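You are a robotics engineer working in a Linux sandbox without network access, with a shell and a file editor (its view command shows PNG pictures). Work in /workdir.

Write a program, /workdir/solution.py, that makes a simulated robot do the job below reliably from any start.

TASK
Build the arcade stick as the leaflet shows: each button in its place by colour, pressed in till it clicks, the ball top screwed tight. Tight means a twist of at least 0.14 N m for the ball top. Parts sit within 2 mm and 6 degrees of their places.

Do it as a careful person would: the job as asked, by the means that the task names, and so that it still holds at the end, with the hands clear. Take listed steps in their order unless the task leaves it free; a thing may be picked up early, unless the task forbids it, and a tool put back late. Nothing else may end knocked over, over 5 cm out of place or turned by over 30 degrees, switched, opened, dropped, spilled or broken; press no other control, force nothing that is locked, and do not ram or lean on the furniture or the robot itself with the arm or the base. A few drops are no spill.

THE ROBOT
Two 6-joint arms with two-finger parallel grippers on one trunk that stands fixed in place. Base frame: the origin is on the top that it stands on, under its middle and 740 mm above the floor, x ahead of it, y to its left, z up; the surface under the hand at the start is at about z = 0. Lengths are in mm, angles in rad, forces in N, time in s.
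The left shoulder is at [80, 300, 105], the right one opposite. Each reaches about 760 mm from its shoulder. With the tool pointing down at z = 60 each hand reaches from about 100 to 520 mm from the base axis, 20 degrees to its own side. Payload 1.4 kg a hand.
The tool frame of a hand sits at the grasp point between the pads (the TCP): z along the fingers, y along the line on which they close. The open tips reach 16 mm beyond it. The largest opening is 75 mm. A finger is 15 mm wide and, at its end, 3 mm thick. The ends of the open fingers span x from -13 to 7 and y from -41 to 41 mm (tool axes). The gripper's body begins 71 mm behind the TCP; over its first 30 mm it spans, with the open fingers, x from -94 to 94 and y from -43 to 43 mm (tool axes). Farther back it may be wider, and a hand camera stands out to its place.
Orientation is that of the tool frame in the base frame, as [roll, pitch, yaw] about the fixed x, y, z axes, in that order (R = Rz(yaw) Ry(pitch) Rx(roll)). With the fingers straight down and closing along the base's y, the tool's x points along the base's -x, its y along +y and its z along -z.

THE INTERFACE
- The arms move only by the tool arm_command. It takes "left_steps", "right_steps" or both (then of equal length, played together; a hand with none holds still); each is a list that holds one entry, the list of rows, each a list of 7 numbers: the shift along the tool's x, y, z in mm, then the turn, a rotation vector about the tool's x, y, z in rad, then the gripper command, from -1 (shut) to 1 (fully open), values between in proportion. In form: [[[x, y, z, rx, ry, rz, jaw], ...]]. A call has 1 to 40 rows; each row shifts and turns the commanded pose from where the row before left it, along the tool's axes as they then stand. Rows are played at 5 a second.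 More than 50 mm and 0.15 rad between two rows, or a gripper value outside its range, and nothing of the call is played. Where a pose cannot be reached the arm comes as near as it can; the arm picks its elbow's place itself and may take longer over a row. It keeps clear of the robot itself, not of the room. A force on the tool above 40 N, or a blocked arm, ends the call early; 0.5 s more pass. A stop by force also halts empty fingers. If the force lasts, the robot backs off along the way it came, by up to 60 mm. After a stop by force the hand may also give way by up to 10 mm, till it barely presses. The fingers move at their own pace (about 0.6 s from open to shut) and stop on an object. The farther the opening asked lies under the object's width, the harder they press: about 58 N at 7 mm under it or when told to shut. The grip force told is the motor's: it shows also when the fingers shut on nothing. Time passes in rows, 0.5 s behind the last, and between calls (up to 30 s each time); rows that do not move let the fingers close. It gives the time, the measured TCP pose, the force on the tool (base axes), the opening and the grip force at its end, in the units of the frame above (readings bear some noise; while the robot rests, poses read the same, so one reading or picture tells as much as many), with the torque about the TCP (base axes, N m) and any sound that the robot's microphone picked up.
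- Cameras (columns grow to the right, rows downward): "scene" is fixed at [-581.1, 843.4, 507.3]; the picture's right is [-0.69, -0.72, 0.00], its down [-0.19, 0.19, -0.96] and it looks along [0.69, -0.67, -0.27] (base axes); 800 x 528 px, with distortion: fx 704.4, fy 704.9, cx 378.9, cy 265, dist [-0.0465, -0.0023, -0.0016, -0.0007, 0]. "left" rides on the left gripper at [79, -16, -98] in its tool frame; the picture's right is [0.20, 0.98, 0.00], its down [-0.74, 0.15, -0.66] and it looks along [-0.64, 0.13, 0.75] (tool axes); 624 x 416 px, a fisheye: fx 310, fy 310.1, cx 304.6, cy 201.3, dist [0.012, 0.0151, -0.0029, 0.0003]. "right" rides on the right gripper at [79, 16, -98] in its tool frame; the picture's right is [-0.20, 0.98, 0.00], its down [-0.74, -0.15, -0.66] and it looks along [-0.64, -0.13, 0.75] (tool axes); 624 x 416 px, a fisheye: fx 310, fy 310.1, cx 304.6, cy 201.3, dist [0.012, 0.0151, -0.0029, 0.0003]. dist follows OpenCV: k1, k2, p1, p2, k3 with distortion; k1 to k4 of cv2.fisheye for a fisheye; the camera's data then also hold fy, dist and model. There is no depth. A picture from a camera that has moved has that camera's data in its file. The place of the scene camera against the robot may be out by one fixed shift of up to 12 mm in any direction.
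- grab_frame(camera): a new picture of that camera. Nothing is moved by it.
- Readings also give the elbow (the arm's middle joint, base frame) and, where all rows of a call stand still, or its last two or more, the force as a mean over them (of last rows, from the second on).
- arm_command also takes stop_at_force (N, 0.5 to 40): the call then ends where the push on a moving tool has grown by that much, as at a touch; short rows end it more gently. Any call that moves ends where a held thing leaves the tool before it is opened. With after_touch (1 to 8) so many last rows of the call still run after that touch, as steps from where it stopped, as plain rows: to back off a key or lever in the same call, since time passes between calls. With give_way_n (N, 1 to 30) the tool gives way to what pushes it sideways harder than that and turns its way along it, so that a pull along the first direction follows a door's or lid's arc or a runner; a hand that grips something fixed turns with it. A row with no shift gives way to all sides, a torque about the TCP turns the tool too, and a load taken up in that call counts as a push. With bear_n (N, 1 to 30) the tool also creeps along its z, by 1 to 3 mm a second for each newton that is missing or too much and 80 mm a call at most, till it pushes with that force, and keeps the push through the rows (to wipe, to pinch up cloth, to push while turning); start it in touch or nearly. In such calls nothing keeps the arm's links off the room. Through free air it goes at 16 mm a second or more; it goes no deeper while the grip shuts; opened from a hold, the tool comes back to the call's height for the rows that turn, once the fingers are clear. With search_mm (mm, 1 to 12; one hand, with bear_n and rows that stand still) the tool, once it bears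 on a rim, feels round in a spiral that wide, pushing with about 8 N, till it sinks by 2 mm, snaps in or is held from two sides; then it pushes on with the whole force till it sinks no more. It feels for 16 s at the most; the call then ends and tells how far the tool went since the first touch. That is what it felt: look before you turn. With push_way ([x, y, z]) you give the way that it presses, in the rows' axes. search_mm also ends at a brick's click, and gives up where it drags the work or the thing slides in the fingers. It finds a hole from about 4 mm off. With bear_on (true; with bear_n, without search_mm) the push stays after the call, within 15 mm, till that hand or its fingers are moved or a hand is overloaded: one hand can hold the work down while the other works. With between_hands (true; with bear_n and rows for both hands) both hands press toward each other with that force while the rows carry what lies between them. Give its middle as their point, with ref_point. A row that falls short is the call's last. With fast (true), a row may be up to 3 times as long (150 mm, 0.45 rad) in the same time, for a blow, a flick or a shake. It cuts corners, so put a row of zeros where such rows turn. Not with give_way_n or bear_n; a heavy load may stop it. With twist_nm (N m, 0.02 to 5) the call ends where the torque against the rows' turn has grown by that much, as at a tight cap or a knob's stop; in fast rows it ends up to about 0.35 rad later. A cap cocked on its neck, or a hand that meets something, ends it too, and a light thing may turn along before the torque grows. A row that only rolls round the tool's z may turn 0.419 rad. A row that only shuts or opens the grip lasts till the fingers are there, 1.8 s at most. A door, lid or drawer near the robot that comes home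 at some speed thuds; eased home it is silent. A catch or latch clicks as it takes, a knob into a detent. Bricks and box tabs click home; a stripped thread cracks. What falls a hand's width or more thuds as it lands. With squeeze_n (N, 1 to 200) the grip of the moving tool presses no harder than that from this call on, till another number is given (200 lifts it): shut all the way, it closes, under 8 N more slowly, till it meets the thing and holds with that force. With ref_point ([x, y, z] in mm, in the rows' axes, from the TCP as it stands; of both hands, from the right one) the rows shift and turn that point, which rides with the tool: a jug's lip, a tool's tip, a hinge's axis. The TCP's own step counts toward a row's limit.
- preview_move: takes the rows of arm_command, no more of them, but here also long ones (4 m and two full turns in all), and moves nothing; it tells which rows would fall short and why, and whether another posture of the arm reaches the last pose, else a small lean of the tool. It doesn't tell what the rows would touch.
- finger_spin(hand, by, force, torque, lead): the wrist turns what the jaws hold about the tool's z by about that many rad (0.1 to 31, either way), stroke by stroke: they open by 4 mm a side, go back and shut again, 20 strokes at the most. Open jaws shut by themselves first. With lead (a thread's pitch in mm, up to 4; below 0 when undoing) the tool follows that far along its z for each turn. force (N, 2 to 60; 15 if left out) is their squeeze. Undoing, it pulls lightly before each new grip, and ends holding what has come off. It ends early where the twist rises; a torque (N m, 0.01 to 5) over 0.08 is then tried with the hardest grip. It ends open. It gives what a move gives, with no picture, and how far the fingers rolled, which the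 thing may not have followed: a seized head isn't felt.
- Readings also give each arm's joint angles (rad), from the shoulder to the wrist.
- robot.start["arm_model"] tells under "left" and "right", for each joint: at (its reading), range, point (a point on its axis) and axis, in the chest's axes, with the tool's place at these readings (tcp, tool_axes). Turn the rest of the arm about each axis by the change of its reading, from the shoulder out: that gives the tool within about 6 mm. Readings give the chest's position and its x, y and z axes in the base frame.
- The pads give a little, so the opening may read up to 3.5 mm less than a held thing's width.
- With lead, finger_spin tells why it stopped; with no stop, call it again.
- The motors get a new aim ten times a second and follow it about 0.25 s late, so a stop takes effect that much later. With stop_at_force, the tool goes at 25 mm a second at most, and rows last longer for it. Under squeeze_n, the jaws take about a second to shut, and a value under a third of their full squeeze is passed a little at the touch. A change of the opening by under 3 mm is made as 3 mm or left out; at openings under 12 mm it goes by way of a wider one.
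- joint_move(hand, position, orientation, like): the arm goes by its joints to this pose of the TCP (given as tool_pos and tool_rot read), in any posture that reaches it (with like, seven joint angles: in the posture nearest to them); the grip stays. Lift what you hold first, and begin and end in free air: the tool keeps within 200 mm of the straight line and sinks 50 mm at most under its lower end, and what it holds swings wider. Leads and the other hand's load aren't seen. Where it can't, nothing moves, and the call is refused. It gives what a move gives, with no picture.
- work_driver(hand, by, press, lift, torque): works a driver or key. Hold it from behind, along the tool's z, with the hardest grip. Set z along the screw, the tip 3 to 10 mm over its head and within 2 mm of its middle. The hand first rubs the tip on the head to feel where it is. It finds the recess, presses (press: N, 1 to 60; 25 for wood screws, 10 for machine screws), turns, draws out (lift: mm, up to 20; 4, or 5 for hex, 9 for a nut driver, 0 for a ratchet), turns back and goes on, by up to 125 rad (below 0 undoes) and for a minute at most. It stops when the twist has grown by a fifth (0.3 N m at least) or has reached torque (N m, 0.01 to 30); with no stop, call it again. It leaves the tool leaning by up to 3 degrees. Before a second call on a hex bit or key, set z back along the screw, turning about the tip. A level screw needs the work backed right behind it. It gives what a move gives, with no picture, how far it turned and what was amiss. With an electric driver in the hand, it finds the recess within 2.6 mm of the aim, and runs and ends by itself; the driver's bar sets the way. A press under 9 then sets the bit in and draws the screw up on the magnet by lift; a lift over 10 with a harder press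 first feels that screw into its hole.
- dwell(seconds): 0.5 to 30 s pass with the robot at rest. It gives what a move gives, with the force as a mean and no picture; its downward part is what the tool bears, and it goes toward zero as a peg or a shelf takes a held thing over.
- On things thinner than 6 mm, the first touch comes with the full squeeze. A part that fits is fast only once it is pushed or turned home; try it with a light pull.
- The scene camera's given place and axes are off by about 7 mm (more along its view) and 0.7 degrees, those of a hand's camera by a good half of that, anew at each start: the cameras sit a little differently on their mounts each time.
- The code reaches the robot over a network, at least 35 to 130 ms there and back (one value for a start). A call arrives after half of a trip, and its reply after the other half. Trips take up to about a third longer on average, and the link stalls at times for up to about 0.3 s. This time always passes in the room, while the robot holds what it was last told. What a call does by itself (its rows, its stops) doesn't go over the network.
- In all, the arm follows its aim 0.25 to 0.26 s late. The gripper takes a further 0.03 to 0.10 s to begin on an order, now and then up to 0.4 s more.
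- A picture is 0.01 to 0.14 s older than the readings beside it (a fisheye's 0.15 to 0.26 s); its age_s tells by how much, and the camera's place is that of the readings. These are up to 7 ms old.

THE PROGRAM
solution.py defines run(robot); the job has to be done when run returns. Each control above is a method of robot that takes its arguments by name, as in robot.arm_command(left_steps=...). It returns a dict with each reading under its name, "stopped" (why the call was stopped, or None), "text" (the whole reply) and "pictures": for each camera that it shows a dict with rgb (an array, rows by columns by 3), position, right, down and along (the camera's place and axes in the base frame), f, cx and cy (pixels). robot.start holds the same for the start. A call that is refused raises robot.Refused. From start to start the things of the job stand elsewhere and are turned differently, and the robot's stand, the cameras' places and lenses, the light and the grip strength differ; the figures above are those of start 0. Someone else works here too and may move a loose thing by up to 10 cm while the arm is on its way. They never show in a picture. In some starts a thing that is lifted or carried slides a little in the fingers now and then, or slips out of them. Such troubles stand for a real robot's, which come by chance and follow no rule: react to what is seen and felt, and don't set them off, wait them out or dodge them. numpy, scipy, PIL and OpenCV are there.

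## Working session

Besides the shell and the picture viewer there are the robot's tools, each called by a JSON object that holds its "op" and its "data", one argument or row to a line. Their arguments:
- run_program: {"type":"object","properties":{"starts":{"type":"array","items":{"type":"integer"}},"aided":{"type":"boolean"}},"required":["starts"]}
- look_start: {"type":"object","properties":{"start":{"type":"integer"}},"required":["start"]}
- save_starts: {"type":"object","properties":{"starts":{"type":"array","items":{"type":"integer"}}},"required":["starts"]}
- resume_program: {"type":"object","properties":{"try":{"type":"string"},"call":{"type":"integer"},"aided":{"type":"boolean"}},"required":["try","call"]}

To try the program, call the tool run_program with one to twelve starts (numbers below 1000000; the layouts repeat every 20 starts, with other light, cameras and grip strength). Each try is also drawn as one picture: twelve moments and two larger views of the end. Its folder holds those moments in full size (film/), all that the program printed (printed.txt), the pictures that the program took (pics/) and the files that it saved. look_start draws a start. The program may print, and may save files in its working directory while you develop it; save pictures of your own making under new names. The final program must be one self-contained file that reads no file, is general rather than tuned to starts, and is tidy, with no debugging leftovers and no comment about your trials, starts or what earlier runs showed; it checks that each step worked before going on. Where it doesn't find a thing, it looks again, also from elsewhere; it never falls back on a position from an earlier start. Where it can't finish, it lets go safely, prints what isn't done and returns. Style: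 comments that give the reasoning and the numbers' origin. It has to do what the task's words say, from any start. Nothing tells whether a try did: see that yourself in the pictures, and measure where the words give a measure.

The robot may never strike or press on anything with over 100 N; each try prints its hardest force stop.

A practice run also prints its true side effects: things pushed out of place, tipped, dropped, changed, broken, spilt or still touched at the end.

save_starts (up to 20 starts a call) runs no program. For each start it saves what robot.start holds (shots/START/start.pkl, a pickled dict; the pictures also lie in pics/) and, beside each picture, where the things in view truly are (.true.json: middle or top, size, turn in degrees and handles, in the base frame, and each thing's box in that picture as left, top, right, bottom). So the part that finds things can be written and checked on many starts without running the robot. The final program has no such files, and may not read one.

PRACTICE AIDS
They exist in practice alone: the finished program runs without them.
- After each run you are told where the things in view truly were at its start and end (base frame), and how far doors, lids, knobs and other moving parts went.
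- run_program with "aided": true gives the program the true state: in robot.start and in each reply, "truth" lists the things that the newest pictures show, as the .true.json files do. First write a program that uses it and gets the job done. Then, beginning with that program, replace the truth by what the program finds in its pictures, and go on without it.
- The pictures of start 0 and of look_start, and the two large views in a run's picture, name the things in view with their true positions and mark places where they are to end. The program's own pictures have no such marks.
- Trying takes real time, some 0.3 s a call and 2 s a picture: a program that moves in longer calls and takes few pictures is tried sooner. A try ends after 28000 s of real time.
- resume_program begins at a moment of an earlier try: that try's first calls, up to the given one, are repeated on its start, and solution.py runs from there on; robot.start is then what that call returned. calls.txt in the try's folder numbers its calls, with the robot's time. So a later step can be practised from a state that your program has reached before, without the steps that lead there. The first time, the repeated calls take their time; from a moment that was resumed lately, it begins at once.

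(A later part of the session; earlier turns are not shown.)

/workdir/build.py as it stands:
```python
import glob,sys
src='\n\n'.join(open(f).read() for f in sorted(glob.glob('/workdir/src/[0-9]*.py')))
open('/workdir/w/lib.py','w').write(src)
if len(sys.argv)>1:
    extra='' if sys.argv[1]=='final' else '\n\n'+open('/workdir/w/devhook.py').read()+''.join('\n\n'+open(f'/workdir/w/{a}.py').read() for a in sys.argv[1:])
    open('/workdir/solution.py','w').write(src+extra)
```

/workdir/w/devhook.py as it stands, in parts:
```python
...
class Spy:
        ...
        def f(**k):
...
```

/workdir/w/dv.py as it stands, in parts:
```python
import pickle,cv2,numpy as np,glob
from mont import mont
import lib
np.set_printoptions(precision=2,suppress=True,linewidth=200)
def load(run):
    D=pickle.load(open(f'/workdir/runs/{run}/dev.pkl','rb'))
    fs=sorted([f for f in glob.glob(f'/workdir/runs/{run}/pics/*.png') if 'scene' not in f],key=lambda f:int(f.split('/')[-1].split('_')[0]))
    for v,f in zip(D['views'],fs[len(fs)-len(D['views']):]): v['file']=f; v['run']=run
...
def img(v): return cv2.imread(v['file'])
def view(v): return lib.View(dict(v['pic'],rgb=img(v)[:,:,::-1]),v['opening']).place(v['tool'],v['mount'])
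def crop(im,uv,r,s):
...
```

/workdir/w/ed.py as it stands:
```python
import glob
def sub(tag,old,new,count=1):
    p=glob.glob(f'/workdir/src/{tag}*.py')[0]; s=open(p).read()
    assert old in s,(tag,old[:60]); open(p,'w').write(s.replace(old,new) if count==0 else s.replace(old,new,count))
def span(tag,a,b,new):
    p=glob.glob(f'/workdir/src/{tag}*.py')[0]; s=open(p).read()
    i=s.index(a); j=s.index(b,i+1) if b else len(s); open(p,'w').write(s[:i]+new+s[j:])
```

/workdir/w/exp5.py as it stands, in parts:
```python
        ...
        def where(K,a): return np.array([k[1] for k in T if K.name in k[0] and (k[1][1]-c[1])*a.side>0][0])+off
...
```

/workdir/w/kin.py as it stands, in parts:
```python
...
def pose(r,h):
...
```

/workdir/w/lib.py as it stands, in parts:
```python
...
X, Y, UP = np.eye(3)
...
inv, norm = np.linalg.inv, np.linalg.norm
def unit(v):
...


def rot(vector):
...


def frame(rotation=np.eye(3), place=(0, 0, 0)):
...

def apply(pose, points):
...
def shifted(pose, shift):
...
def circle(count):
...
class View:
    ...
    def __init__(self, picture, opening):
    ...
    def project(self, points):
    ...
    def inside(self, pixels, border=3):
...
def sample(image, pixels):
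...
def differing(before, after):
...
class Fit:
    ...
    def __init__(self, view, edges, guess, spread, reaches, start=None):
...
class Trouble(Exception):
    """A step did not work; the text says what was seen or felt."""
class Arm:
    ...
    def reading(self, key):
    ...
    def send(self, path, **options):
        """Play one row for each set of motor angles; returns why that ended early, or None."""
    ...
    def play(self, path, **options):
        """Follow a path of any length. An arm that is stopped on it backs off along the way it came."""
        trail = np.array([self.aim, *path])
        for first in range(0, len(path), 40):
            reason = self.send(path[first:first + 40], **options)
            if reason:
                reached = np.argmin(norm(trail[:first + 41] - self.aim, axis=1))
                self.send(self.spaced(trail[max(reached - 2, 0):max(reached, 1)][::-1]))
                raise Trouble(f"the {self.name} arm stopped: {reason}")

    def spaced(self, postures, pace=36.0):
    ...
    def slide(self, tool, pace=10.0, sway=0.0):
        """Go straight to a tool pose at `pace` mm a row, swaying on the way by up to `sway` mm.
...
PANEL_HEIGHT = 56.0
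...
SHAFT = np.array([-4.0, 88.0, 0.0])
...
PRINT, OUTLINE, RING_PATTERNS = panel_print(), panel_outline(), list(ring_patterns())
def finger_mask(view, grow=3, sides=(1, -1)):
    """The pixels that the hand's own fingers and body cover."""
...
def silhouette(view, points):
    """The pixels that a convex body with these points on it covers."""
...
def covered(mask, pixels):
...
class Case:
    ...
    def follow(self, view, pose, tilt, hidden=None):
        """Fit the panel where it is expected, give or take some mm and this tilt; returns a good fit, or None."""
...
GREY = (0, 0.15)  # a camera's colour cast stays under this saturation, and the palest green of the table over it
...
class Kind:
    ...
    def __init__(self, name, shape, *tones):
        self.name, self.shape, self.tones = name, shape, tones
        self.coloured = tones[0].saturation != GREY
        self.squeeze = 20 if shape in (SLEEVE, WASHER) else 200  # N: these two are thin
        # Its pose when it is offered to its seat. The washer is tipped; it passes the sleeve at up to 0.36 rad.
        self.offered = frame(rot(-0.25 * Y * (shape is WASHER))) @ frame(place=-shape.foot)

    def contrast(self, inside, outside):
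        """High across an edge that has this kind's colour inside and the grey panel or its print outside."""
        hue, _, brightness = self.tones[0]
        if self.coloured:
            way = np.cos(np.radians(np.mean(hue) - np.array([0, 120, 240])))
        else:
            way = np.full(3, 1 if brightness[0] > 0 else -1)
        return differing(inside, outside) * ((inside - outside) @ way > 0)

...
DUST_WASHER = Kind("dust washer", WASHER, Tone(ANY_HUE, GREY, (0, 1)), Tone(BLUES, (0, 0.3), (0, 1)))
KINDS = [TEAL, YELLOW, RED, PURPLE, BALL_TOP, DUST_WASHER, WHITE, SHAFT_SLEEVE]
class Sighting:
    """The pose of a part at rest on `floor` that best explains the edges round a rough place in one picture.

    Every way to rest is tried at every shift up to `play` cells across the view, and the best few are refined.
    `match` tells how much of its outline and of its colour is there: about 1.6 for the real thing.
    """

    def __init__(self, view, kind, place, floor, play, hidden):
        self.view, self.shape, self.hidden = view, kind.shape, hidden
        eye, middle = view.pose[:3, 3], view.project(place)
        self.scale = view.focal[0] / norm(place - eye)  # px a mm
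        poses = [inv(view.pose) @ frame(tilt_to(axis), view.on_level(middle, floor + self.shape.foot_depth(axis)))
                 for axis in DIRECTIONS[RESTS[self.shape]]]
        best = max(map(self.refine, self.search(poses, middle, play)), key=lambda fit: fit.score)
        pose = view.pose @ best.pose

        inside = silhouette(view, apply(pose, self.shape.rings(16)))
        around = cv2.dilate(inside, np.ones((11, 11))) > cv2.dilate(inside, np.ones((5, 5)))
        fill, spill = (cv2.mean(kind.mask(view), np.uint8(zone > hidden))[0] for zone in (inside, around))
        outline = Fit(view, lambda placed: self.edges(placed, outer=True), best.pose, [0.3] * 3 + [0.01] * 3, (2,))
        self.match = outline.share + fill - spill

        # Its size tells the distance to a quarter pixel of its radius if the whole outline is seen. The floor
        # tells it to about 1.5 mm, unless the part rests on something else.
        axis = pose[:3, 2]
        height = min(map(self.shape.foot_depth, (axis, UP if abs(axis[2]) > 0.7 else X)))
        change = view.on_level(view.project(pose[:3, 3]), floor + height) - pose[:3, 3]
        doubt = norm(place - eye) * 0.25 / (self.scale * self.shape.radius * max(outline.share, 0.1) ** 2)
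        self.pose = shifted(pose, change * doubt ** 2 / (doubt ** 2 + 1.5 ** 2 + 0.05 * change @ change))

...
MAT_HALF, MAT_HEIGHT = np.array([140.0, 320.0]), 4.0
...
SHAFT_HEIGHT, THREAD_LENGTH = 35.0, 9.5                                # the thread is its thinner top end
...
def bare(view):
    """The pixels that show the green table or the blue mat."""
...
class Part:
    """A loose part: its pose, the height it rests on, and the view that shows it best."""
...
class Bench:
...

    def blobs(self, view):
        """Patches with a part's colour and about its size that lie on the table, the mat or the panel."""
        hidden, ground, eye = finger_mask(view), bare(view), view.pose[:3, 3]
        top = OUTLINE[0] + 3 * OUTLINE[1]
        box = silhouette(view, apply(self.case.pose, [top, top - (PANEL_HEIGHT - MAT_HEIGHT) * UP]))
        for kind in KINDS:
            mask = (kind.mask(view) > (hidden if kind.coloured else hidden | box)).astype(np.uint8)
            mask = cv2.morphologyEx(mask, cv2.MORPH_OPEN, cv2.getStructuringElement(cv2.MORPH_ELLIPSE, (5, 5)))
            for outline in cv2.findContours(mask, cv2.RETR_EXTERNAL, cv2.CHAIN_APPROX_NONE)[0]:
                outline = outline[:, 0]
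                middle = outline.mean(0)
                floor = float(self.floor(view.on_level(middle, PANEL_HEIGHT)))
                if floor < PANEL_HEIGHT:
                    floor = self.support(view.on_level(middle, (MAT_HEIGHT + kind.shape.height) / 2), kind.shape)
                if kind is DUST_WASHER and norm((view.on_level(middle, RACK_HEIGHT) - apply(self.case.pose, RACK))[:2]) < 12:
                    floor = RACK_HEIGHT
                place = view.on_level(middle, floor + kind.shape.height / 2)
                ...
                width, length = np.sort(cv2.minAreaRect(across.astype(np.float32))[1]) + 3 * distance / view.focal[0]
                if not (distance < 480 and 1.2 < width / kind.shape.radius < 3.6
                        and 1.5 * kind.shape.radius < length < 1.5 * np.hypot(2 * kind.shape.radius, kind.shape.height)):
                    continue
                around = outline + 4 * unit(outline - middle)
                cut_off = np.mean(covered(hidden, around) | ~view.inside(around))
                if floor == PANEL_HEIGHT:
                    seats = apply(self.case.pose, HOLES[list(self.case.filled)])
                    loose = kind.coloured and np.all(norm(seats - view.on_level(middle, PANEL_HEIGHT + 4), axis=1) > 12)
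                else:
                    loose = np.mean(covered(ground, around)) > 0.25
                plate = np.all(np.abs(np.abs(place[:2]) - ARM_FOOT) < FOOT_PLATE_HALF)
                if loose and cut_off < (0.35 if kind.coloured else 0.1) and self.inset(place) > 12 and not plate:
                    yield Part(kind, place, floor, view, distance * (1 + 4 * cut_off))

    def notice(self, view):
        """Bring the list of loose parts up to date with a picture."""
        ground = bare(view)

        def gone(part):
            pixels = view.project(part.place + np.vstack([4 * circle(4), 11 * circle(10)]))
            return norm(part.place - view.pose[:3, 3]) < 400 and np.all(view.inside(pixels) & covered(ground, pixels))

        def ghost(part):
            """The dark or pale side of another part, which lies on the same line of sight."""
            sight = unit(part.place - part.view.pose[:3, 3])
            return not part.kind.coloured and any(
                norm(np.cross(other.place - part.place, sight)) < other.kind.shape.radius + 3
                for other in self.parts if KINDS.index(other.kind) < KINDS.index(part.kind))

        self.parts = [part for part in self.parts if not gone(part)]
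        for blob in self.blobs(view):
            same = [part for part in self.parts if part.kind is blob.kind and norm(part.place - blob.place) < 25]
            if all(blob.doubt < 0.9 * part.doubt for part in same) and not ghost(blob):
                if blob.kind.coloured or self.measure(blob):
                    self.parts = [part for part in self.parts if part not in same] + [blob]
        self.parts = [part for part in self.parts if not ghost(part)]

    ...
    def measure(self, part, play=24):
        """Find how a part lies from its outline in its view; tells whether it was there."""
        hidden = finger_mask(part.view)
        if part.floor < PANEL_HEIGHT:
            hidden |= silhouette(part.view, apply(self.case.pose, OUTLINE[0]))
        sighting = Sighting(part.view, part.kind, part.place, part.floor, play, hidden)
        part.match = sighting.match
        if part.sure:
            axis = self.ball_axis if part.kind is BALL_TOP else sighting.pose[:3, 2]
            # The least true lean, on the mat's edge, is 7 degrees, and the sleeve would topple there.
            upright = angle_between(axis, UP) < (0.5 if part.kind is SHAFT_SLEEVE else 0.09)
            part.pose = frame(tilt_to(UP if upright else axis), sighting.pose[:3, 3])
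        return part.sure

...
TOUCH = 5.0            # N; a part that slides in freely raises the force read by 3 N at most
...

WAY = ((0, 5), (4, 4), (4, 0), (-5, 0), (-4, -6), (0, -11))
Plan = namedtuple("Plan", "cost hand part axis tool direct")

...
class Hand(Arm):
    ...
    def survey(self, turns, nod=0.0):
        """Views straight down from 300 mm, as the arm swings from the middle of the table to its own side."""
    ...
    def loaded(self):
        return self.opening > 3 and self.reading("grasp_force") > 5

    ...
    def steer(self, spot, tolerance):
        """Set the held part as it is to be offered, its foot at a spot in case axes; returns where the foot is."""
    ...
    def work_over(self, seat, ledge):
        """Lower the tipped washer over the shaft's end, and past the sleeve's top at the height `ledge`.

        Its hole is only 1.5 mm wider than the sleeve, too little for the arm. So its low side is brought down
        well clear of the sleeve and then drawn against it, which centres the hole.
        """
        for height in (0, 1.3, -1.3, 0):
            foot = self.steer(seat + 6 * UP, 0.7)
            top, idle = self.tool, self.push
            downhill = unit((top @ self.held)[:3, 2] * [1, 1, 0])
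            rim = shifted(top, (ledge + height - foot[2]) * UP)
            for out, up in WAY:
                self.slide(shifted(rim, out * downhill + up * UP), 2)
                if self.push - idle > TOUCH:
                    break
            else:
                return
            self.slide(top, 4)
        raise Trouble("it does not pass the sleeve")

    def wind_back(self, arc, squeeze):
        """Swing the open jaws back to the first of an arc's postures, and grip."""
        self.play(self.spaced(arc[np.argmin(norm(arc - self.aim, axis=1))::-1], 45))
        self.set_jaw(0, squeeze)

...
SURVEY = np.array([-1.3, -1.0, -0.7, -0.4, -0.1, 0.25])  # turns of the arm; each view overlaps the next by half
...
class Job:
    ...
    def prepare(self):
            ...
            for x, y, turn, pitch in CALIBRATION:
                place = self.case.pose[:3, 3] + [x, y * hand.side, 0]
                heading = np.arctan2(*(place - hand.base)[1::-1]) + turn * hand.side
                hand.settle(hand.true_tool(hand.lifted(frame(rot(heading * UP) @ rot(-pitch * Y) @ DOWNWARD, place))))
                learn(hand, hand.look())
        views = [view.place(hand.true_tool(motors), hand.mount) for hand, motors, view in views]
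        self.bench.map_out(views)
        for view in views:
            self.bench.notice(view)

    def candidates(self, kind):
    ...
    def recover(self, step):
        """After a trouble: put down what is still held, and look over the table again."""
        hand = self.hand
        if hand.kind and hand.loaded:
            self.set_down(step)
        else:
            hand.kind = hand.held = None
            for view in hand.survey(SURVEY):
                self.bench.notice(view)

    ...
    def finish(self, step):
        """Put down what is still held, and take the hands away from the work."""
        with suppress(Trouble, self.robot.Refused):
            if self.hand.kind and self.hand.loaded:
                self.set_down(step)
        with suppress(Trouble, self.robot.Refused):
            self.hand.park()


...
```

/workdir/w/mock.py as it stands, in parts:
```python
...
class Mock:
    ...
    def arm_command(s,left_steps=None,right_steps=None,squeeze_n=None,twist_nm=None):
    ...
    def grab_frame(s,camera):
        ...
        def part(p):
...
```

```bash
cd /workdir/w; python3 - <<'E'
from dv import *
from lib import *
import glob
# true height of the held part in the tool along each carry
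for run in ['014_start0','014_start2','014_start3','014_start4','014_start5','014_start7','014_start9','014_start10']:
    D=load(run); out=[]; prev=None
    for v in D['views']:
        if 'pick_up' in v['where'] or 'locate' in v['where']:
            name=v['tag'][0]; L=[t for t in v['truth'] if name in t['name']]
            if not L: continue
            t=min(L,key=lambda t:norm(np.array(t['centre'])-v['tool'][:3,3])); p=apply(inv(v['tool']),t['centre'])
            if 'pick_up' not in v['where'] and prev is not None and norm(p-prev)>3: out.append((name[:6],v['n'],np.round(p-prev,1).tolist()))
            prev=p
    print(run,out)
E
```

```text
014_start0 [('white ', 69, [0.1, 2.1, -2.9]), ('red bu', 171, [2.6, -0.2, -1.6]), ('purple', 199, [3.0, 0.5, -4.5]), ('purple', 203, [-0.7, -0.9, -2.9]), ('purple', 207, [3.1, 0.3, 1.5]), ('purple', 211, [-1.4, -0.0, -3.4]), ('purple', 215, [2.3, 1.2, 2.6]), ('yellow', 300, [-5.7, -4.3, 0.1]), ('teal b', 365, [-0.9, -3.1, 2.7]), ('shaft ', 391, [1.4, -3.0, -5.6]), ('dust w', 425, [-2.1, -0.1, 2.8]), ('dust w', 427, [2.3, 0.1, -2.4]), ('dust w', 457, [1.6, 1.9, -2.3]), ('ball t', 480, [-2.0, 1.6, -1.8])]
014_start2 [('white ', 71, [-0.9, -1.7, -2.6]), ('white ', 96, [-0.2, 2.9, -2.1]), ('yellow', 152, [-0.3, 3.5, -2.8]), ('red bu', 177, [1.4, -9.0, -3.7]), ('purple', 201, [-2.1, -4.1, -1.4]), ('purple', 209, [-2.2, -0.5, -3.0]), ('purple', 217, [-2.2, -0.5, -2.8]), ('purple', 221, [2.4, 0.5, 1.8]), ('purple', 225, [0.1, -0.4, -3.1]), ('purple', 227, [-2.6, 0.2, 3.1]), ('purple', 235, [-2.4, 0.4, -2.0]), ('purple', 239, [3.7, -0.1, 1.8]), ('red bu', 270, [-2.2, 6.3, -2.9]), ('purple', 296, [4.9, -4.1, -3.5]), ('yellow', 321, [-2.0, 4.6, -2.8]), ('teal b', 346, [-3.1, -4.9, -1.9]), ('shaft ', 380, [-3.4, -3.9, -2.5]), ('dust w',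 416, [-2.3, -0.7, 2.5])]
014_start3 [('white ', 71, [-1.0, -5.1, -1.7]), ('white ', 100, [-1.5, 4.8, -2.4]), ('teal b', 125, [-3.7, -6.9, -0.8]), ('yellow', 150, [-1.8, 5.6, -1.8]), ('red bu', 173, [0.9, -17.5, 0.0]), ('red bu', 177, [3.4, -0.7, 0.9]), ('purple', 197, [-3.9, -5.8, 0.5]), ('purple', 201, [-2.6, -0.5, -2.9]), ('purple', 205, [5.1, 0.2, 1.7]), ('purple', 209, [-2.7, -0.5, -3.1]), ('purple', 213, [4.3, 0.4, 1.8]), ('red bu', 244, [-4.4, 8.6, -1.9]), ('purple', 278, [-4.8, 7.9, -0.4]), ('yellow', 312, [-2.4, 8.0, -2.8]), ('teal b', 339, [-2.6, -5.0, -1.6]), ('shaft ', 365, [-2.1, -5.1, -1.8]), ('dust w', 386, [6.1, -0.1, -4.0]), ('ball t', 406, [1.3, 17.1, -2.7])]
014_start4 [('white ', 94, [3.0, -8.6, -4.3]), ('teal b', 119, [-5.1, -2.0, -2.9]), ('yellow', 144, [3.2, -9.9, -4.9]), ('red bu', 190, [1.8, -8.6, -2.5]), ('purple', 219, [5.6, 4.9, -3.6]), ('purple', 267, [-3.1, -1.7, -3.1]), ('teal b', 317, [3.7, 5.2, -2.8]), ('shaft ', 343, [1.1, 4.4, -2.7]), ('dust w', 361, [-0.9, 7.9, -2.0]), ('ball t', 383, [-3.8, -5.6, 1.7])]
014_start5 [('white ', 70, [-2.3, 0.1, -3.7]), ('white ', 97, [0.1, -2.2, -2.8]), ('teal b', 123, [-0.3, -1.2, -3.0]), ('yellow', 146, [0.2, 1.1, -3.7]), ('red bu', 170, [-0.8, -0.5, -4.0]), ('red bu', 235, [0.1, -2.0, -3.0]), ('purple', 259, [-1.6, -1.9, -3.6]), ('shaft ', 331, [1.0, -3.6, -2.9]), ('ball t', 379, [3.1, 0.1, 0.6]), ('ball t', 385, [-2.4, -0.8, -6.0]), ('ball t', 387, [1.4, 0.5, 7.4]), ('ball t', 395, [-2.0, 0.0, -6.3]), ('ball t', 397, [0.6, 1.0, 7.8]), ('ball t', 403, [-3.2, 0.1, -2.7]), ('ball t', 405, [2.3, 0.0, 7.2]), ('ball t', 407, [1.0, -0.6, -4.3]), ('ball t', 413, [-2.9, 0.5, -6.4]), ('ball t', 415, [0.7, -0.4, 7.0]), ('ball t', 421, [-1.0, 0.0, -3.2]), ('ball t', 423, [1.3, 0.5, 7.2]), ('ball t', 425, [0.5, -0.3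, -3.8]), ('ball t', 431, [-2.0, 0.0, -6.5]), ('ball t', 433, [1.2, 0.5, 6.7]), ('ball t', 441, [-2.6, -0.9, -6.7]), ('ball t', 443, [1.6, 0.5, 8.0]), ('ball t', 449, [-2.1, -0.9, -5.0]), ('ball t', 451, [2.2, 0.0, 7.1]), ('ball t', 459, [0.2, -1.0, -5.0])]
014_start7 [('white ', 73, [-0.8, -2.4, -3.5]), ('white ', 131, [3.5, 1.5, -1.8]), ('teal b', 154, [2.4, 3.0, -4.5]), ('yellow', 177, [-0.2, 3.1, -2.8]), ('red bu', 202, [-1.7, -3.3, -3.1]), ('purple', 231, [1.5, 0.9, -3.0]), ('red bu', 256, [-1.6, -0.1, -3.5]), ('yellow', 314, [-0.9, 6.7, -1.9]), ('teal b', 341, [-1.6, -3.7, -2.8]), ('shaft ', 365, [-0.8, -4.5, -1.8]), ('dust w', 385, [-2.4, 0.8, -2.5]), ('ball t', 420, [3.4, -1.7, -2.6])]
014_start9 [('white ', 70, [3.6, -4.6, -1.6]), ('white ', 76, [-2.8, 0.0, -9.2]), ('white ', 78, [1.0, -0.7, 5.5]), ('white ', 80, [2.2, 0.8, 3.4]), ('white ', 105, [2.7, 4.0, -4.4]), ('teal b', 129, [1.7, 4.2, -4.6]), ('yellow', 154, [1.9, -9.0, -0.6]), ('purple', 203, [1.3, 8.8, -3.3]), ('red bu', 233, [3.3, 3.2, -1.7]), ('purple', 260, [-6.1, 0.6, -0.7]), ('yellow', 286, [1.7, -7.3, -3.3]), ('teal b', 311, [0.3, -6.6, -2.1]), ('shaft ', 346, [2.0, 7.7, -2.7]), ('dust w', 364, [2.3, 4.7, -2.5]), ('dust w', 370, [-3.7, 0.7, -0.3]), ('ball t', 391, [-5.2, -3.0, -0.3])]
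014_start10 [('white ', 85, [-6.1, -6.9, -0.1]), ('white ', 123, [-3.6, -20.0, 0.5]), ('white ', 179, [-5.6, -4.2, 2.5]), ('teal b', 212, [9.1, -1.1, -4.5]), ('yellow', 235, [-0.5, 8.4, -1.9]), ('red bu', 264, [-5.8, -6.4, 0.6]), ('purple', 295, [3.4, -6.1, -4.8]), ('red bu', 323, [-3.5, 5.8, -5.5]), ('purple', 348, [-3.5, -6.9, 3.3]), ('yellow', 377, [0.1, 11.8, -2.3]), ('teal b', 429, [-8.6, -10.0, 1.0]), ('shaft ', 469, [-1.1, 14.1, 10.5]), ('dust w', 499, [-0.0, 0.5, -4.1]), ('ball t', 518, [-1.5, 6.1, -2.2]), ('ball t', 524, [-1.3, -0.1, -2.8]), ('ball t', 597, [9.9, 2.4, -5.7])]
```

```bash
cd /workdir/w; python3 - <<'E'
from dv import *
D=load('015_start7')
C=[(n,k) for n,name,k,r in D['calls'] if n in(82,83,85)]
open('/workdir/solution.py','w').write(f'''
import numpy as np
C={C!r}
def run(robot):
    for n,k in C[:2]:
        if 'squeeze_n' in k: k['squeeze_n']=40
        r=robot.arm_command(**k)
    for row in C[2][1]['left_steps'][0][:8]:
        row=[x/4 for x in row[:6]]+row[6:]
        for _ in range(2):
            r=robot.arm_command(left_steps=[[row]*2]); g=robot.grab_frame(camera='left')
            print(r['time'],r['left_tool_pos'][2],r['left_gripper_width'],[(t['centre'],t['tilt']) for t in g['truth'] if 'washer' in t['name']],r['stopped'])
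            if r['stopped']: return
''')
E
```

```text
(no output)
```

{"op": "resume_program", "data": {
  "try": "015_start7",
  "call": 81,
  "aided": true
}}

```text
start 7: the program ran to its end; ended at 165 s after 34 calls; force stops 0; side effects: as washer is still touched; picture: runs/017_start7/film.png
truly, at the start (base frame, mm): shaft sleeve middle [484.0, 289.0, 17.0], turned 137.0 degrees; dust washer middle [245.0, 206.0, 12.0], turned -90.0 degrees; teal button middle [430.0, 176.0, 20.0], turned -90.0 degrees; yellow button middle [382.0, -289.0, 20.0], turned -76.0 degrees; red button middle [259.0, 274.0, 20.0], turned 136.0 degrees; purple button middle [305.0, -204.0, 20.0], turned -90.0 degrees; red button middle [474.0, -215.0, 20.0], turned -12.0 degrees; purple button middle [435.0, 241.0, 20.0], turned -90.0 degrees; yellow button middle [268.0, -345.0, 18.0], turned 109.0 degrees; teal button middle [365.0, 176.0, 20.0], turned -90.0 degrees; small white button middle [370.0, 241.0, 20.0], turned -90.0 degrees; small white button middle [472.0, -288.0, 20.0], turned 15.0 degrees; ball top middle [370.0, -204.0, 21.0], turned -90.0 degrees; microfibre cloth middle [335.0, 462.0, 15.0], its own corners [[419.0, 430.0, 9.0], [357.0, 485.0, 1.0], [215.0, 510.0, 1.0], [357.0, 359.0, 1.0]], 26% lying open; arcade stick case middle [350.0, -14.0, 48.0], turned -90.0 degrees; arcade kit mat middle [350.0, -14.0, 7.0], turned -90.0 degrees
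truly, at the end (base frame, mm): shaft sleeve middle [346.0, 74.0, 69.0], turned 90.0 degrees; dust washer middle [344.0, 75.0, 147.0], turned -112.0 degrees; teal button middle [430.0, 176.0, 20.0], turned -90.0 degrees; yellow button middle [382.0, -289.0, 20.0], turned -76.0 degrees; purple button middle [305.0, -204.0, 20.0], turned -90.0 degrees; red button middle [474.0, -215.0, 20.0], turned -12.0 degrees; purple button middle [435.0, 241.0, 20.0], turned -90.0 degrees; yellow button middle [268.0, -345.0, 18.0], turned 109.0 degrees; teal button middle [365.0, 176.0, 20.0], turned -90.0 degrees; small white button middle [370.0, 241.0, 20.0], turned -90.0 degrees; small white button middle [472.0, -288.0, 20.0], turned 15.0 degrees; ball top middle [370.0, -204.0, 21.0], turned -90.0 degrees; arcade stick case middle [350.0, -14.0, 48.0], turned -90.0 degrees; arcade kit mat middle [350.0, -14.0, 7.0], turned -90.0 degrees; arcade stick leaflet middle [620.0, -24.0, 133.0], turned -89.0 degrees; microfibre cloth middle [335.0, 462.0, 15.0], its own corners [[419.0, 430.0, 9.0], [357.0, 485.0, 1.0], [215.0, 510.0, 1.0], [357.0, 359.0, 1.0]], 26% lying open
147.4 67.3 34.7 [([250.0, 205.0, 63.0], 8)] None
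148.5 80.7 34.7 [([251.0, 205.0, 76.0], 8)] None
149.7 97.5 34.7 [([252.0, 204.0, 93.0], 8)] None
150.9 113.2 34.7 [([252.0, 204.0, 109.0], 8)] None
152.0 130.0 34.7 [([250.0, 205.0, 126.0], 8)] None
153.2 144.7 34.7 [([248.0, 206.0, 140.0], 8)] None
154.3 146.8 34.7 [([258.0, 196.0, 143.0], 9)] None
155.5 147.8 34.7 [([269.0, 184.0, 144.0], 10)] None
156.7 148.2 34.7 [([281.0, 174.0, 145.0], 11)] None
157.9 148.7 34.7 [([290.0, 160.0, 146.0], 13)] None
159.1 148.8 34.7 [([300.0, 147.0, 146.0], 14)] None
160.2 149.4 34.7 [([309.0, 134.0, 147.0], 15)] None
161.4 149.8 34.7 [([320.0, 119.0, 147.0], 17)] None
162.6 148.7 34.7 [([328.0, 105.0, 147.0], 18)] None
163.7 149.1 34.7 [([336.0, 91.0, 147.0], 19)] None
165.0 148.8 34.7 [([344.0, 75.0, 147.0], 21)] None
```

```bash
cd /workdir/w; cat pv.py; python3 - <<'E'
from dv import *
for run in ('014_start2','015_start23'):
    D=load(run); print(run,[v['n'] for v in D['views'] if 'survey' in v['where']][10:40])
E
```

```text
"""pv.py run:n ... : panel fit + held part outline as logged"""
import sys; from dv import *; from lib import *
ims=[]; C={}
for a in sys.argv[1:]:
    run,n=a.split(':'); D=C.setdefault(run,None) or load(run); C[run]=D; v=D['by'][int(n)]; V=view(v); im=img(v)
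    R=[r for r in D['rec'] if r['what']=='locate' and r['n']==int(n)]
    if R:
        r=R[0]; kind=[k for k in KINDS if k.name==r['kind']][0]
        for q in V.project(apply(r['case'],np.vstack([PRINT[0],OUTLINE[0]]))): cv2.circle(im,tuple(np.round(q).astype(int)),0,(0,0,255),-1)
        P=inv(v['mount'])@r['held']
        for q in V.lens(apply(P,kind.shape.contour(inv(P)[:3,3],True)[0])): cv2.circle(im,tuple(np.round(q).astype(int)),0,(0,255,0),-1)
    cv2.putText(im,a,(5,410),0,.5,(255,255,255)); ims.append(im)
while len(ims)%2: ims.append(0*ims[0])
cv2.imwrite('o.png',np.vstack([np.hstack(ims[i:i+2]) for i in range(0,len(ims),2)]))
014_start2 [41, 43, 430, 432, 434, 436, 438, 440, 445, 447, 449, 451, 453, 455, 458, 460, 462, 464, 466, 468, 470, 472, 474, 476, 478, 480, 483, 485, 487, 489]
015_start23 [41, 43, 221, 223, 225, 227, 229, 231, 236, 238, 240, 242, 244, 246, 249, 251, 253, 255, 257, 259, 261, 263, 265, 267, 269, 271, 274, 276, 278, 280]
```

```bash
cd /workdir/w; python3 pv.py 014_start2:432 014_start2:436 015_start23:223 015_start23:227
```

```text
(no output)
```

View /workdir/w/o.png

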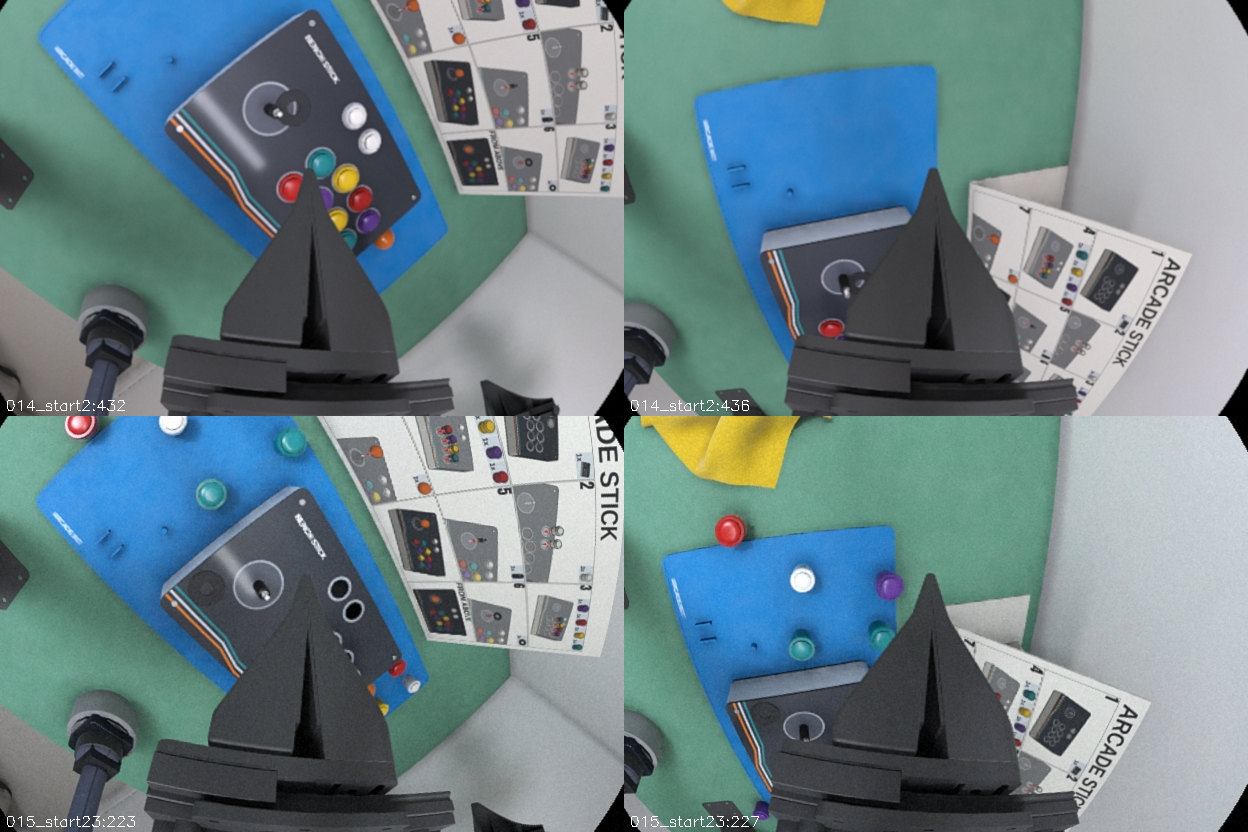

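```bash
cd /workdir/w; cat > t1.py <<'E'
from dv import *; from lib import *
import glob
for run in ['014_start2','015_start23','014_start0','014_start3','014_start4','014_start5','014_start7','014_start9','014_start10']:
    D=load(run); C=Case(); C.pose=D['case']; out=[]
    C.filled=set(range(10)) if '014' in run else set()
    for v in D['views']:
        T=[t for t in v['truth'] if 'washer' in t['name']]; K=[t for t in v['truth'] if 'case' in t['name']]
        if not T or not K or abs(T[0]['centre'][2]-57)>1: continue
        tc=frame(rot(np.radians(K[0]['yaw']+90)*UP),[*K[0]['centre'][:2],56]); p=apply(inv(tc),T[0]['centre'])
        V=view(v); f=C.follow(V,C.pose,0.01)
        if not f: continue
        c=apply(f.case,p); a=V.project(c+14*circle(40)); b=V.project(c+22*circle(40)); m=finger_mask(V)
        ok=~covered(m,a)&~covered(m,b)&V.inside(b)
        if ok.mean()<0.8: continue
        A=np.median(sample(V.rgb,a[None])[0][ok],0);B=np.median(sample(V.rgb,b[None])[0][ok],0)
        out.append(f"{B[2]:.0f}:{A[2]/B[2]:.2f}/{A[0]/B[0]:.2f}")
        if len(out)>13: break
    print(run,' '.join(out))
E
cd /workdir; python3 build.py; cd w; python3 t1.py
```

```text
014_start2 60:0.69/0.74 83:0.86/0.93 61:0.90/0.98 61:0.76/0.80 58:0.68/0.73 76:0.86/0.94 63:0.75/0.82 66:0.80/0.80 59:0.77/0.81 80:0.79/0.84 82:0.78/0.83 80:0.76/0.79 80:0.74/0.78 78:0.84/0.92
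015_start23 146:0.68/0.81 81:0.79/0.88 66:0.83/0.91 72:0.83/0.93 64:0.82/0.88 68:0.79/0.86 147:0.67/0.80 79:0.80/0.88 75:0.83/0.90 70:0.83/0.91 63:0.80/0.88 71:0.78/0.84 92:0.82/0.90 54:0.97/0.97
014_start0 74:0.50/0.57 65:0.53/0.58 63:0.53/0.58 67:0.52/0.58 71:0.52/0.58 61:0.53/0.57 63:0.54/0.61 57:0.51/0.57 63:0.51/0.56 61:0.52/0.58 59:0.48/0.54
014_start3 72:0.52/0.57 63:0.56/0.62 66:0.52/0.58 62:0.52/0.59 62:0.55/0.60 55:0.54/0.57 83:0.56/1.47 71:0.44/0.54 67:0.46/0.50 68:0.48/0.52 57:0.50/0.56 55:0.55/0.59 50:0.48/0.54 53:0.49/0.54
014_start4 86:0.49/0.55 80:0.52/0.60 85:0.53/0.60 79:0.52/0.59 86:0.54/0.61 67:0.48/0.53 67:0.48/0.54 73:0.49/0.56 75:0.53/0.60
014_start5 79:0.47/0.53 78:0.48/0.55 76:0.48/0.55 75:0.48/0.55 87:0.49/0.56 81:0.49/0.54 79:0.49/0.57 69:0.48/0.54 75:0.49/0.56 82:0.48/0.54 73:0.48/0.54 77:0.50/0.57 80:0.50/0.57 75:0.51/0.58
014_start7 81:0.49/0.54 79:0.50/0.55 79:0.52/0.56 74:0.53/0.57 65:0.52/0.55 73:0.52/0.58 66:0.50/0.57 71:0.50/0.58 68:0.50/0.57 69:0.51/0.57
014_start9 90:0.50/0.56 76:0.52/0.57 68:0.51/0.56 70:0.54/0.58 72:0.51/0.56 70:0.51/0.58 72:0.53/0.58 73:0.52/0.57 70:0.48/0.54
014_start10 87:0.50/0.56 78:0.51/0.55 75:0.51/0.55 75:0.50/0.55 65:0.47/0.51 72:0.52/0.61 120:0.55/1.68 87:0.47/0.60 63:0.99/1.00 77:0.51/0.57 80:0.53/0.60 77:0.49/0.55 135:0.67/0.72 104:0.55/0.61
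```

```bash
cd /workdir/w; python3 - <<'E'
from dv import *; from lib import *
ims=[]
for run,ns in (('014_start2',(395,432,'ip')),('015_start23',(83,223,'ip')),('015_start7',(79,129,131,231)),('014_start5',('ip',))):
    D=load(run)
    for n in ns:
        if n=='ip': n=[v['n'] for v in D['views'] if 'in_place' in v['where'] and v['tag'][0]=='dust washer'][-1]
        v=min(D['views'],key=lambda v:abs(v['n']-n)); T=[t for t in v['truth'] if 'washer' in t['name']][0]; V=view(v)
        print(run,v['n'],T['centre'],T['tilt'])
        ims.append(crop(img(v),V.project(np.array(T['centre'])),75,2))
while len(ims)%4: ims.append(0*ims[0])
cv2.imwrite('o.png',np.vstack([np.hstack(ims[i:i+4]) for i in range(0,len(ims),4)]))
E
```

```text
014_start2 395 [245.0, 206.0, 12.0] 0
014_start2 432 [365.0, 60.0, 57.0] 0
014_start2 442 [365.0, 60.0, 57.0] 0
015_start23 83 [195.0, 156.0, 12.0] 0
015_start23 223 [253.0, 58.0, 57.0] 180
015_start23 233 [253.0, 58.0, 57.0] 180
015_start7 79 [245.0, 206.0, 12.0] 0
015_start7 129 [244.0, 168.0, 5.0] 180
015_start7 131 [244.0, 168.0, 5.0] 180
015_start7 231 [346.0, 74.0, 57.0] 180
014_start5 368 [345.0, 174.0, 57.0] 0
```

View /workdir/w/o.png

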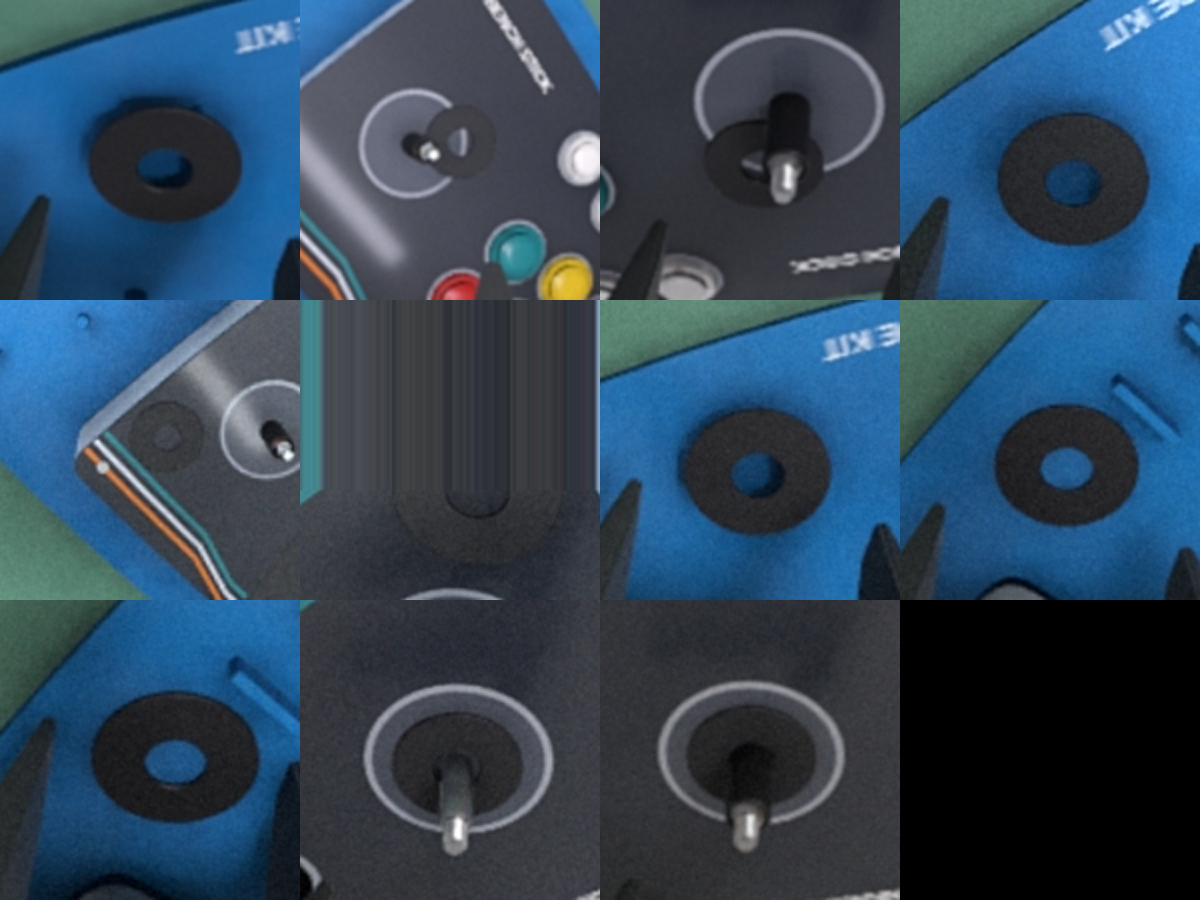

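```bash
cd /workdir/w; python3 - <<'E'
from ed import *
# loss of a held part
sub('30','''            if reason:
                reached =''','''            if reason:
                if "left the tool" in reason:  # the jaws would go on to shut on whatever is near
                    self.jaw = 50
                    self.send([self.aim])
                reached =''')
sub('70','''        return self.opening > 3 and self.reading("grasp_force") > 5''','''        return bool(self.kind) and self.opening > self.kind.shape.radius and self.reading("grasp_force") > 5''')
sub('80','if hand.kind and hand.loaded:','if hand.loaded:')
sub('80','if self.hand.kind and self.hand.loaded:','if self.hand.loaded:')
# washer
sub('70','''WAY = ((0, 5), (4, 4), (4, 0), (-5, 0), (-4, -6), (0, -11))
''','''# The washer's way past the sleeve's top: toward its low side and up, in mm. The sideways moves are longer
# than its play, since the wrist gives way by about 4 mm for each newton.
WASHER_WAY = ((0, 5), (4, 4), (4, 0), (-5, 0), (-4, -6), (0, -11))

''')
span('70','''        for height in (0, 1.3, -1.3, 0):''','''    def wind_back''','''        for height in ledge - np.array([1.3, 2.5, 0.3, 1.3]):
            foot = self.steer(seat + 6 * UP, 0.7)
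            top, idle = self.tool, self.push
            downhill = unit((top @ self.held)[:3, 2] * [1, 1, 0])
            for out, up in WASHER_WAY:
                self.slide(shifted(top, out * downhill + (height + up - foot[2]) * UP), 2)
                if self.push - idle > TOUCH:
                    break
            if self.foot()[2] < ledge - 6:
                return
            self.slide(top, 4)
        raise Trouble("it does not pass the sleeve")

''')
# colourless parts on the panel
sub('50','def __init__(self, view, kind, place, floor, play, hidden):\n        self.view, self.shape, self.hidden = view, kind.shape, hidden','def __init__(self, view, shape, colour, hidden, place, floor, play):\n        self.view, self.shape, self.hidden = view, shape, hidden')
sub('50','cv2.mean(kind.mask(view), np.uint8','cv2.mean(colour, np.uint8')
sub('50','''    `match` tells how much of its outline and of its colour is there: about 1.6 for the real thing.''','''    `colour` and `hidden` mark the pixels that have the part's colour and those where something is in front of it.
    `match` tells how much of its outline and of its colour is there: about 1.6 for the real thing.''')
span('60','''    def blobs(self, view):''','''            for outline in cv2''','''    def on_panel(self, view, kind):
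        """The pixels that have a kind's colour and stand out from the panel."""
        face = silhouette(view, apply(self.case.pose, OUTLINE[0])) > finger_mask(view)
        if not kind.black or not face.any():
            return kind.mask(view)
        # The washer is only a fifth darker than the panel, whose own brightness varies by more than that.
        blue = cv2.GaussianBlur(view.rgb[..., 2], (0, 0), 1)
        usual = cv2.medianBlur(np.uint8(np.where(face, blue, np.median(blue[face]))), 91)
        return kind.mask(view) & (blue < 0.9 * usual)

    def blobs(self, view, lost):
        """Patches with a part's colour and about its size that lie on the table, the mat or the panel.

        The case is black, grey and white, so of the colourless kinds only a `lost` one is looked for on it.
        """
        hidden, ground, eye = finger_mask(view), bare(view), view.pose[:3, 3]
        top = OUTLINE[0] + 3 * OUTLINE[1]
        box = silhouette(view, apply(self.case.pose, [top, top - (PANEL_HEIGHT - MAT_HEIGHT) * UP]))
        face = silhouette(view, apply(self.case.pose, top - 5 * OUTLINE[1]))
        face -= face & silhouette(view, apply(self.case.pose, SHAFT + 8 * circle(8) + [[0 * UP], [SHAFT_HEIGHT * UP]]))
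        for kind in KINDS:
            mask = kind.mask(view) if kind.coloured else kind.mask(view) > box
            mask = np.uint8((mask | face & self.on_panel(view, kind) if kind is lost else mask) > hidden)
            mask = cv2.morphologyEx(mask, cv2.MORPH_OPEN, cv2.getStructuringElement(cv2.MORPH_ELLIPSE, (5, 5)))
''')
sub('60','loose = kind.coloured and np.all(norm(seats','loose = np.all(norm(seats')
sub('60','def notice(self, view):','def notice(self, view, lost=None):')
sub('60','for blob in self.blobs(view):','for blob in self.blobs(view, lost):')
span('60','''        hidden = finger_mask(part.view)''','''        part.match = sighting''','''        view, hidden = part.view, finger_mask(part.view)
        if part.floor < PANEL_HEIGHT:
            colour, hidden = part.kind.mask(view), hidden | silhouette(view, apply(self.case.pose, OUTLINE[0]))
        else:
            colour = self.on_panel(view, part.kind)
        sighting = Sighting(view, part.kind.shape, colour, hidden, part.place, part.floor, play)
''')
sub('50','''        self.coloured = tones[0].saturation != GREY
''','''        self.coloured, self.black = tones[0].saturation != GREY, tones[0].brightness[0] == 0
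''')
span('50','''        hue, _, brightness = self.tones[0]''','''        return differing(inside''','''        if self.coloured:
            way = np.cos(np.radians(np.mean(self.tones[0].hue) - np.array([0, 120, 240])))
        else:
            way = np.full(3, -1 if self.black else 1)
''')
sub('80','''                    self.bench.notice(view)
                if any''','''                    self.bench.notice(view, kind)
                if any''')
sub('80','''            for view in hand.survey(SURVEY):
                self.bench.notice(view)''','''            for view in hand.survey(SURVEY):
                self.bench.notice(view, step.kind)''')
E
cd ..; python3 build.py; cd w; cat > t2.py <<'E'
from dv import *; from lib import *
import sys
ims=[]
for run in ['014_start2','015_start23']:
    D=load(run); B=Bench(); B.case.pose=D['case']; B.table=(np.array([300,0]),np.array([400,600]))
    B.case.filled=set(range(10)) if '014' in run else set()
    k=0
    for v in D['views']:
        T=[t for t in v['truth'] if 'washer' in t['name']]; K=[t for t in v['truth'] if 'case' in t['name']]
        if not T or not K or abs(T[0]['centre'][2]-57)>1: continue
        tc=frame(rot(np.radians(K[0]['yaw']+90)*UP),[*K[0]['centre'][:2],56]); p=apply(B.case.pose@inv(tc),T[0]['centre'])
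        V=view(v); uv=V.project(p)
        if not V.inside(uv,20) or covered(finger_mask(V),uv): continue
        k+=1
        if k>10: break
        o=[]
        for b in B.blobs(V,DUST_WASHER):
            if b.kind is DUST_WASHER and b.floor==56:
                B.measure(b); o.append((round(b.match,2),np.round(b.place-p,0).tolist()))
        q=Part(DUST_WASHER,p+[3,-3,0],56,V,0); B.measure(q)
        print(run,v['n'],o,'direct',round(q.match,2),np.round(q.place-p,1))
        ims+= [np.vstack([crop(img(v),uv,60,1),crop(cv2.cvtColor(255*np.uint8(B.on_panel(V,DUST_WASHER)),8),uv,60,1)])]
while len(ims)%10: ims.append(0*ims[0])
cv2.imwrite('o.png',np.vstack([np.hstack(ims[i:i+10]) for i in range(0,len(ims),10)]))
E
python3 t2.py
```

```text
014_start2 427 [(np.float64(0.49), [-53.0, 29.0, -0.0])] direct 1.28 [-0.4 -0.  -0.2]
014_start2 432 [(np.float64(1.29), [0.0, -0.0, -0.0])] direct 1.28 [ 0.  -0.4 -0.2]
014_start2 434 [] direct 1.17 [ 3. -3.  0.]
014_start2 438 [] direct 0.78 [ 3. -3.  0.]
014_start2 440 [] direct 0.0 [ 3. -3.  0.]
014_start2 442 [(np.float64(0.39), [-55.0, 29.0, -0.0])] direct 1.19 [ 3. -3.  0.]
014_start2 447 [(np.float64(1.2), [2.0, -1.0, -0.0])] direct 1.19 [ 3. -3.  0.]
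014_start2 449 [] direct 1.3 [ 0.7  0.4 -0.2]
014_start2 453 [] direct 0.68 [ 3. -3.  0.]
014_start2 455 [] direct 0.0 [ 3. -3.  0.]
015_start23 221 [(np.float64(0.32), [17.0, -227.0, -0.0]), (np.float64(0.65), [10.0, -117.0, -0.0]), (np.float64(0.6), [51.0, -117.0, -0.0]), (np.float64(1.19), [3.0, -6.0, -0.0])] direct 1.19 [ 3. -3.  0.]
015_start23 223 [(np.float64(1.55), [-0.0, 1.0, 0.0])] direct 1.57 [-0.1  0.5  0. ]
015_start23 225 [(np.float64(1.57), [-0.0, 0.0, -0.0])] direct 1.56 [-0.1  0.  -0.2]
015_start23 227 [(np.float64(0.64), [1.0, -0.0, -0.0])] direct 0.48 [ 3. -3.  0.]
015_start23 229 [(np.float64(0.31), [1.0, 3.0, -0.0])] direct 0.33 [ 3. -3.  0.]
015_start23 231 [] direct 0.33 [ 3. -3.  0.]
015_start23 236 [(np.float64(0.54), [17.0, -227.0, -0.0]), (np.float64(0.37), [24.0, -190.0, -0.0]), (np.float64(0.57), [11.0, -117.0, -0.0]), (np.float64(0.63), [51.0, -116.0, -0.0]), (np.float64(1.25), [0.0, 0.0, 0.0])] direct 1.18 [ 3. -3.  0.]
015_start23 238 [(np.float64(1.56), [-0.0, 1.0, -0.0])] direct 1.57 [-0.3  0.6  0. ]
015_start23 240 [(np.float64(1.5), [-0.0, 0.0, -0.0])] direct 1.51 [-0.5  0.4 -0.2]
015_start23 242 [(np.float64(1.58), [1.0, -0.0, -0.0])] direct 1.57 [ 0.7 -0.1 -0.2]
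```

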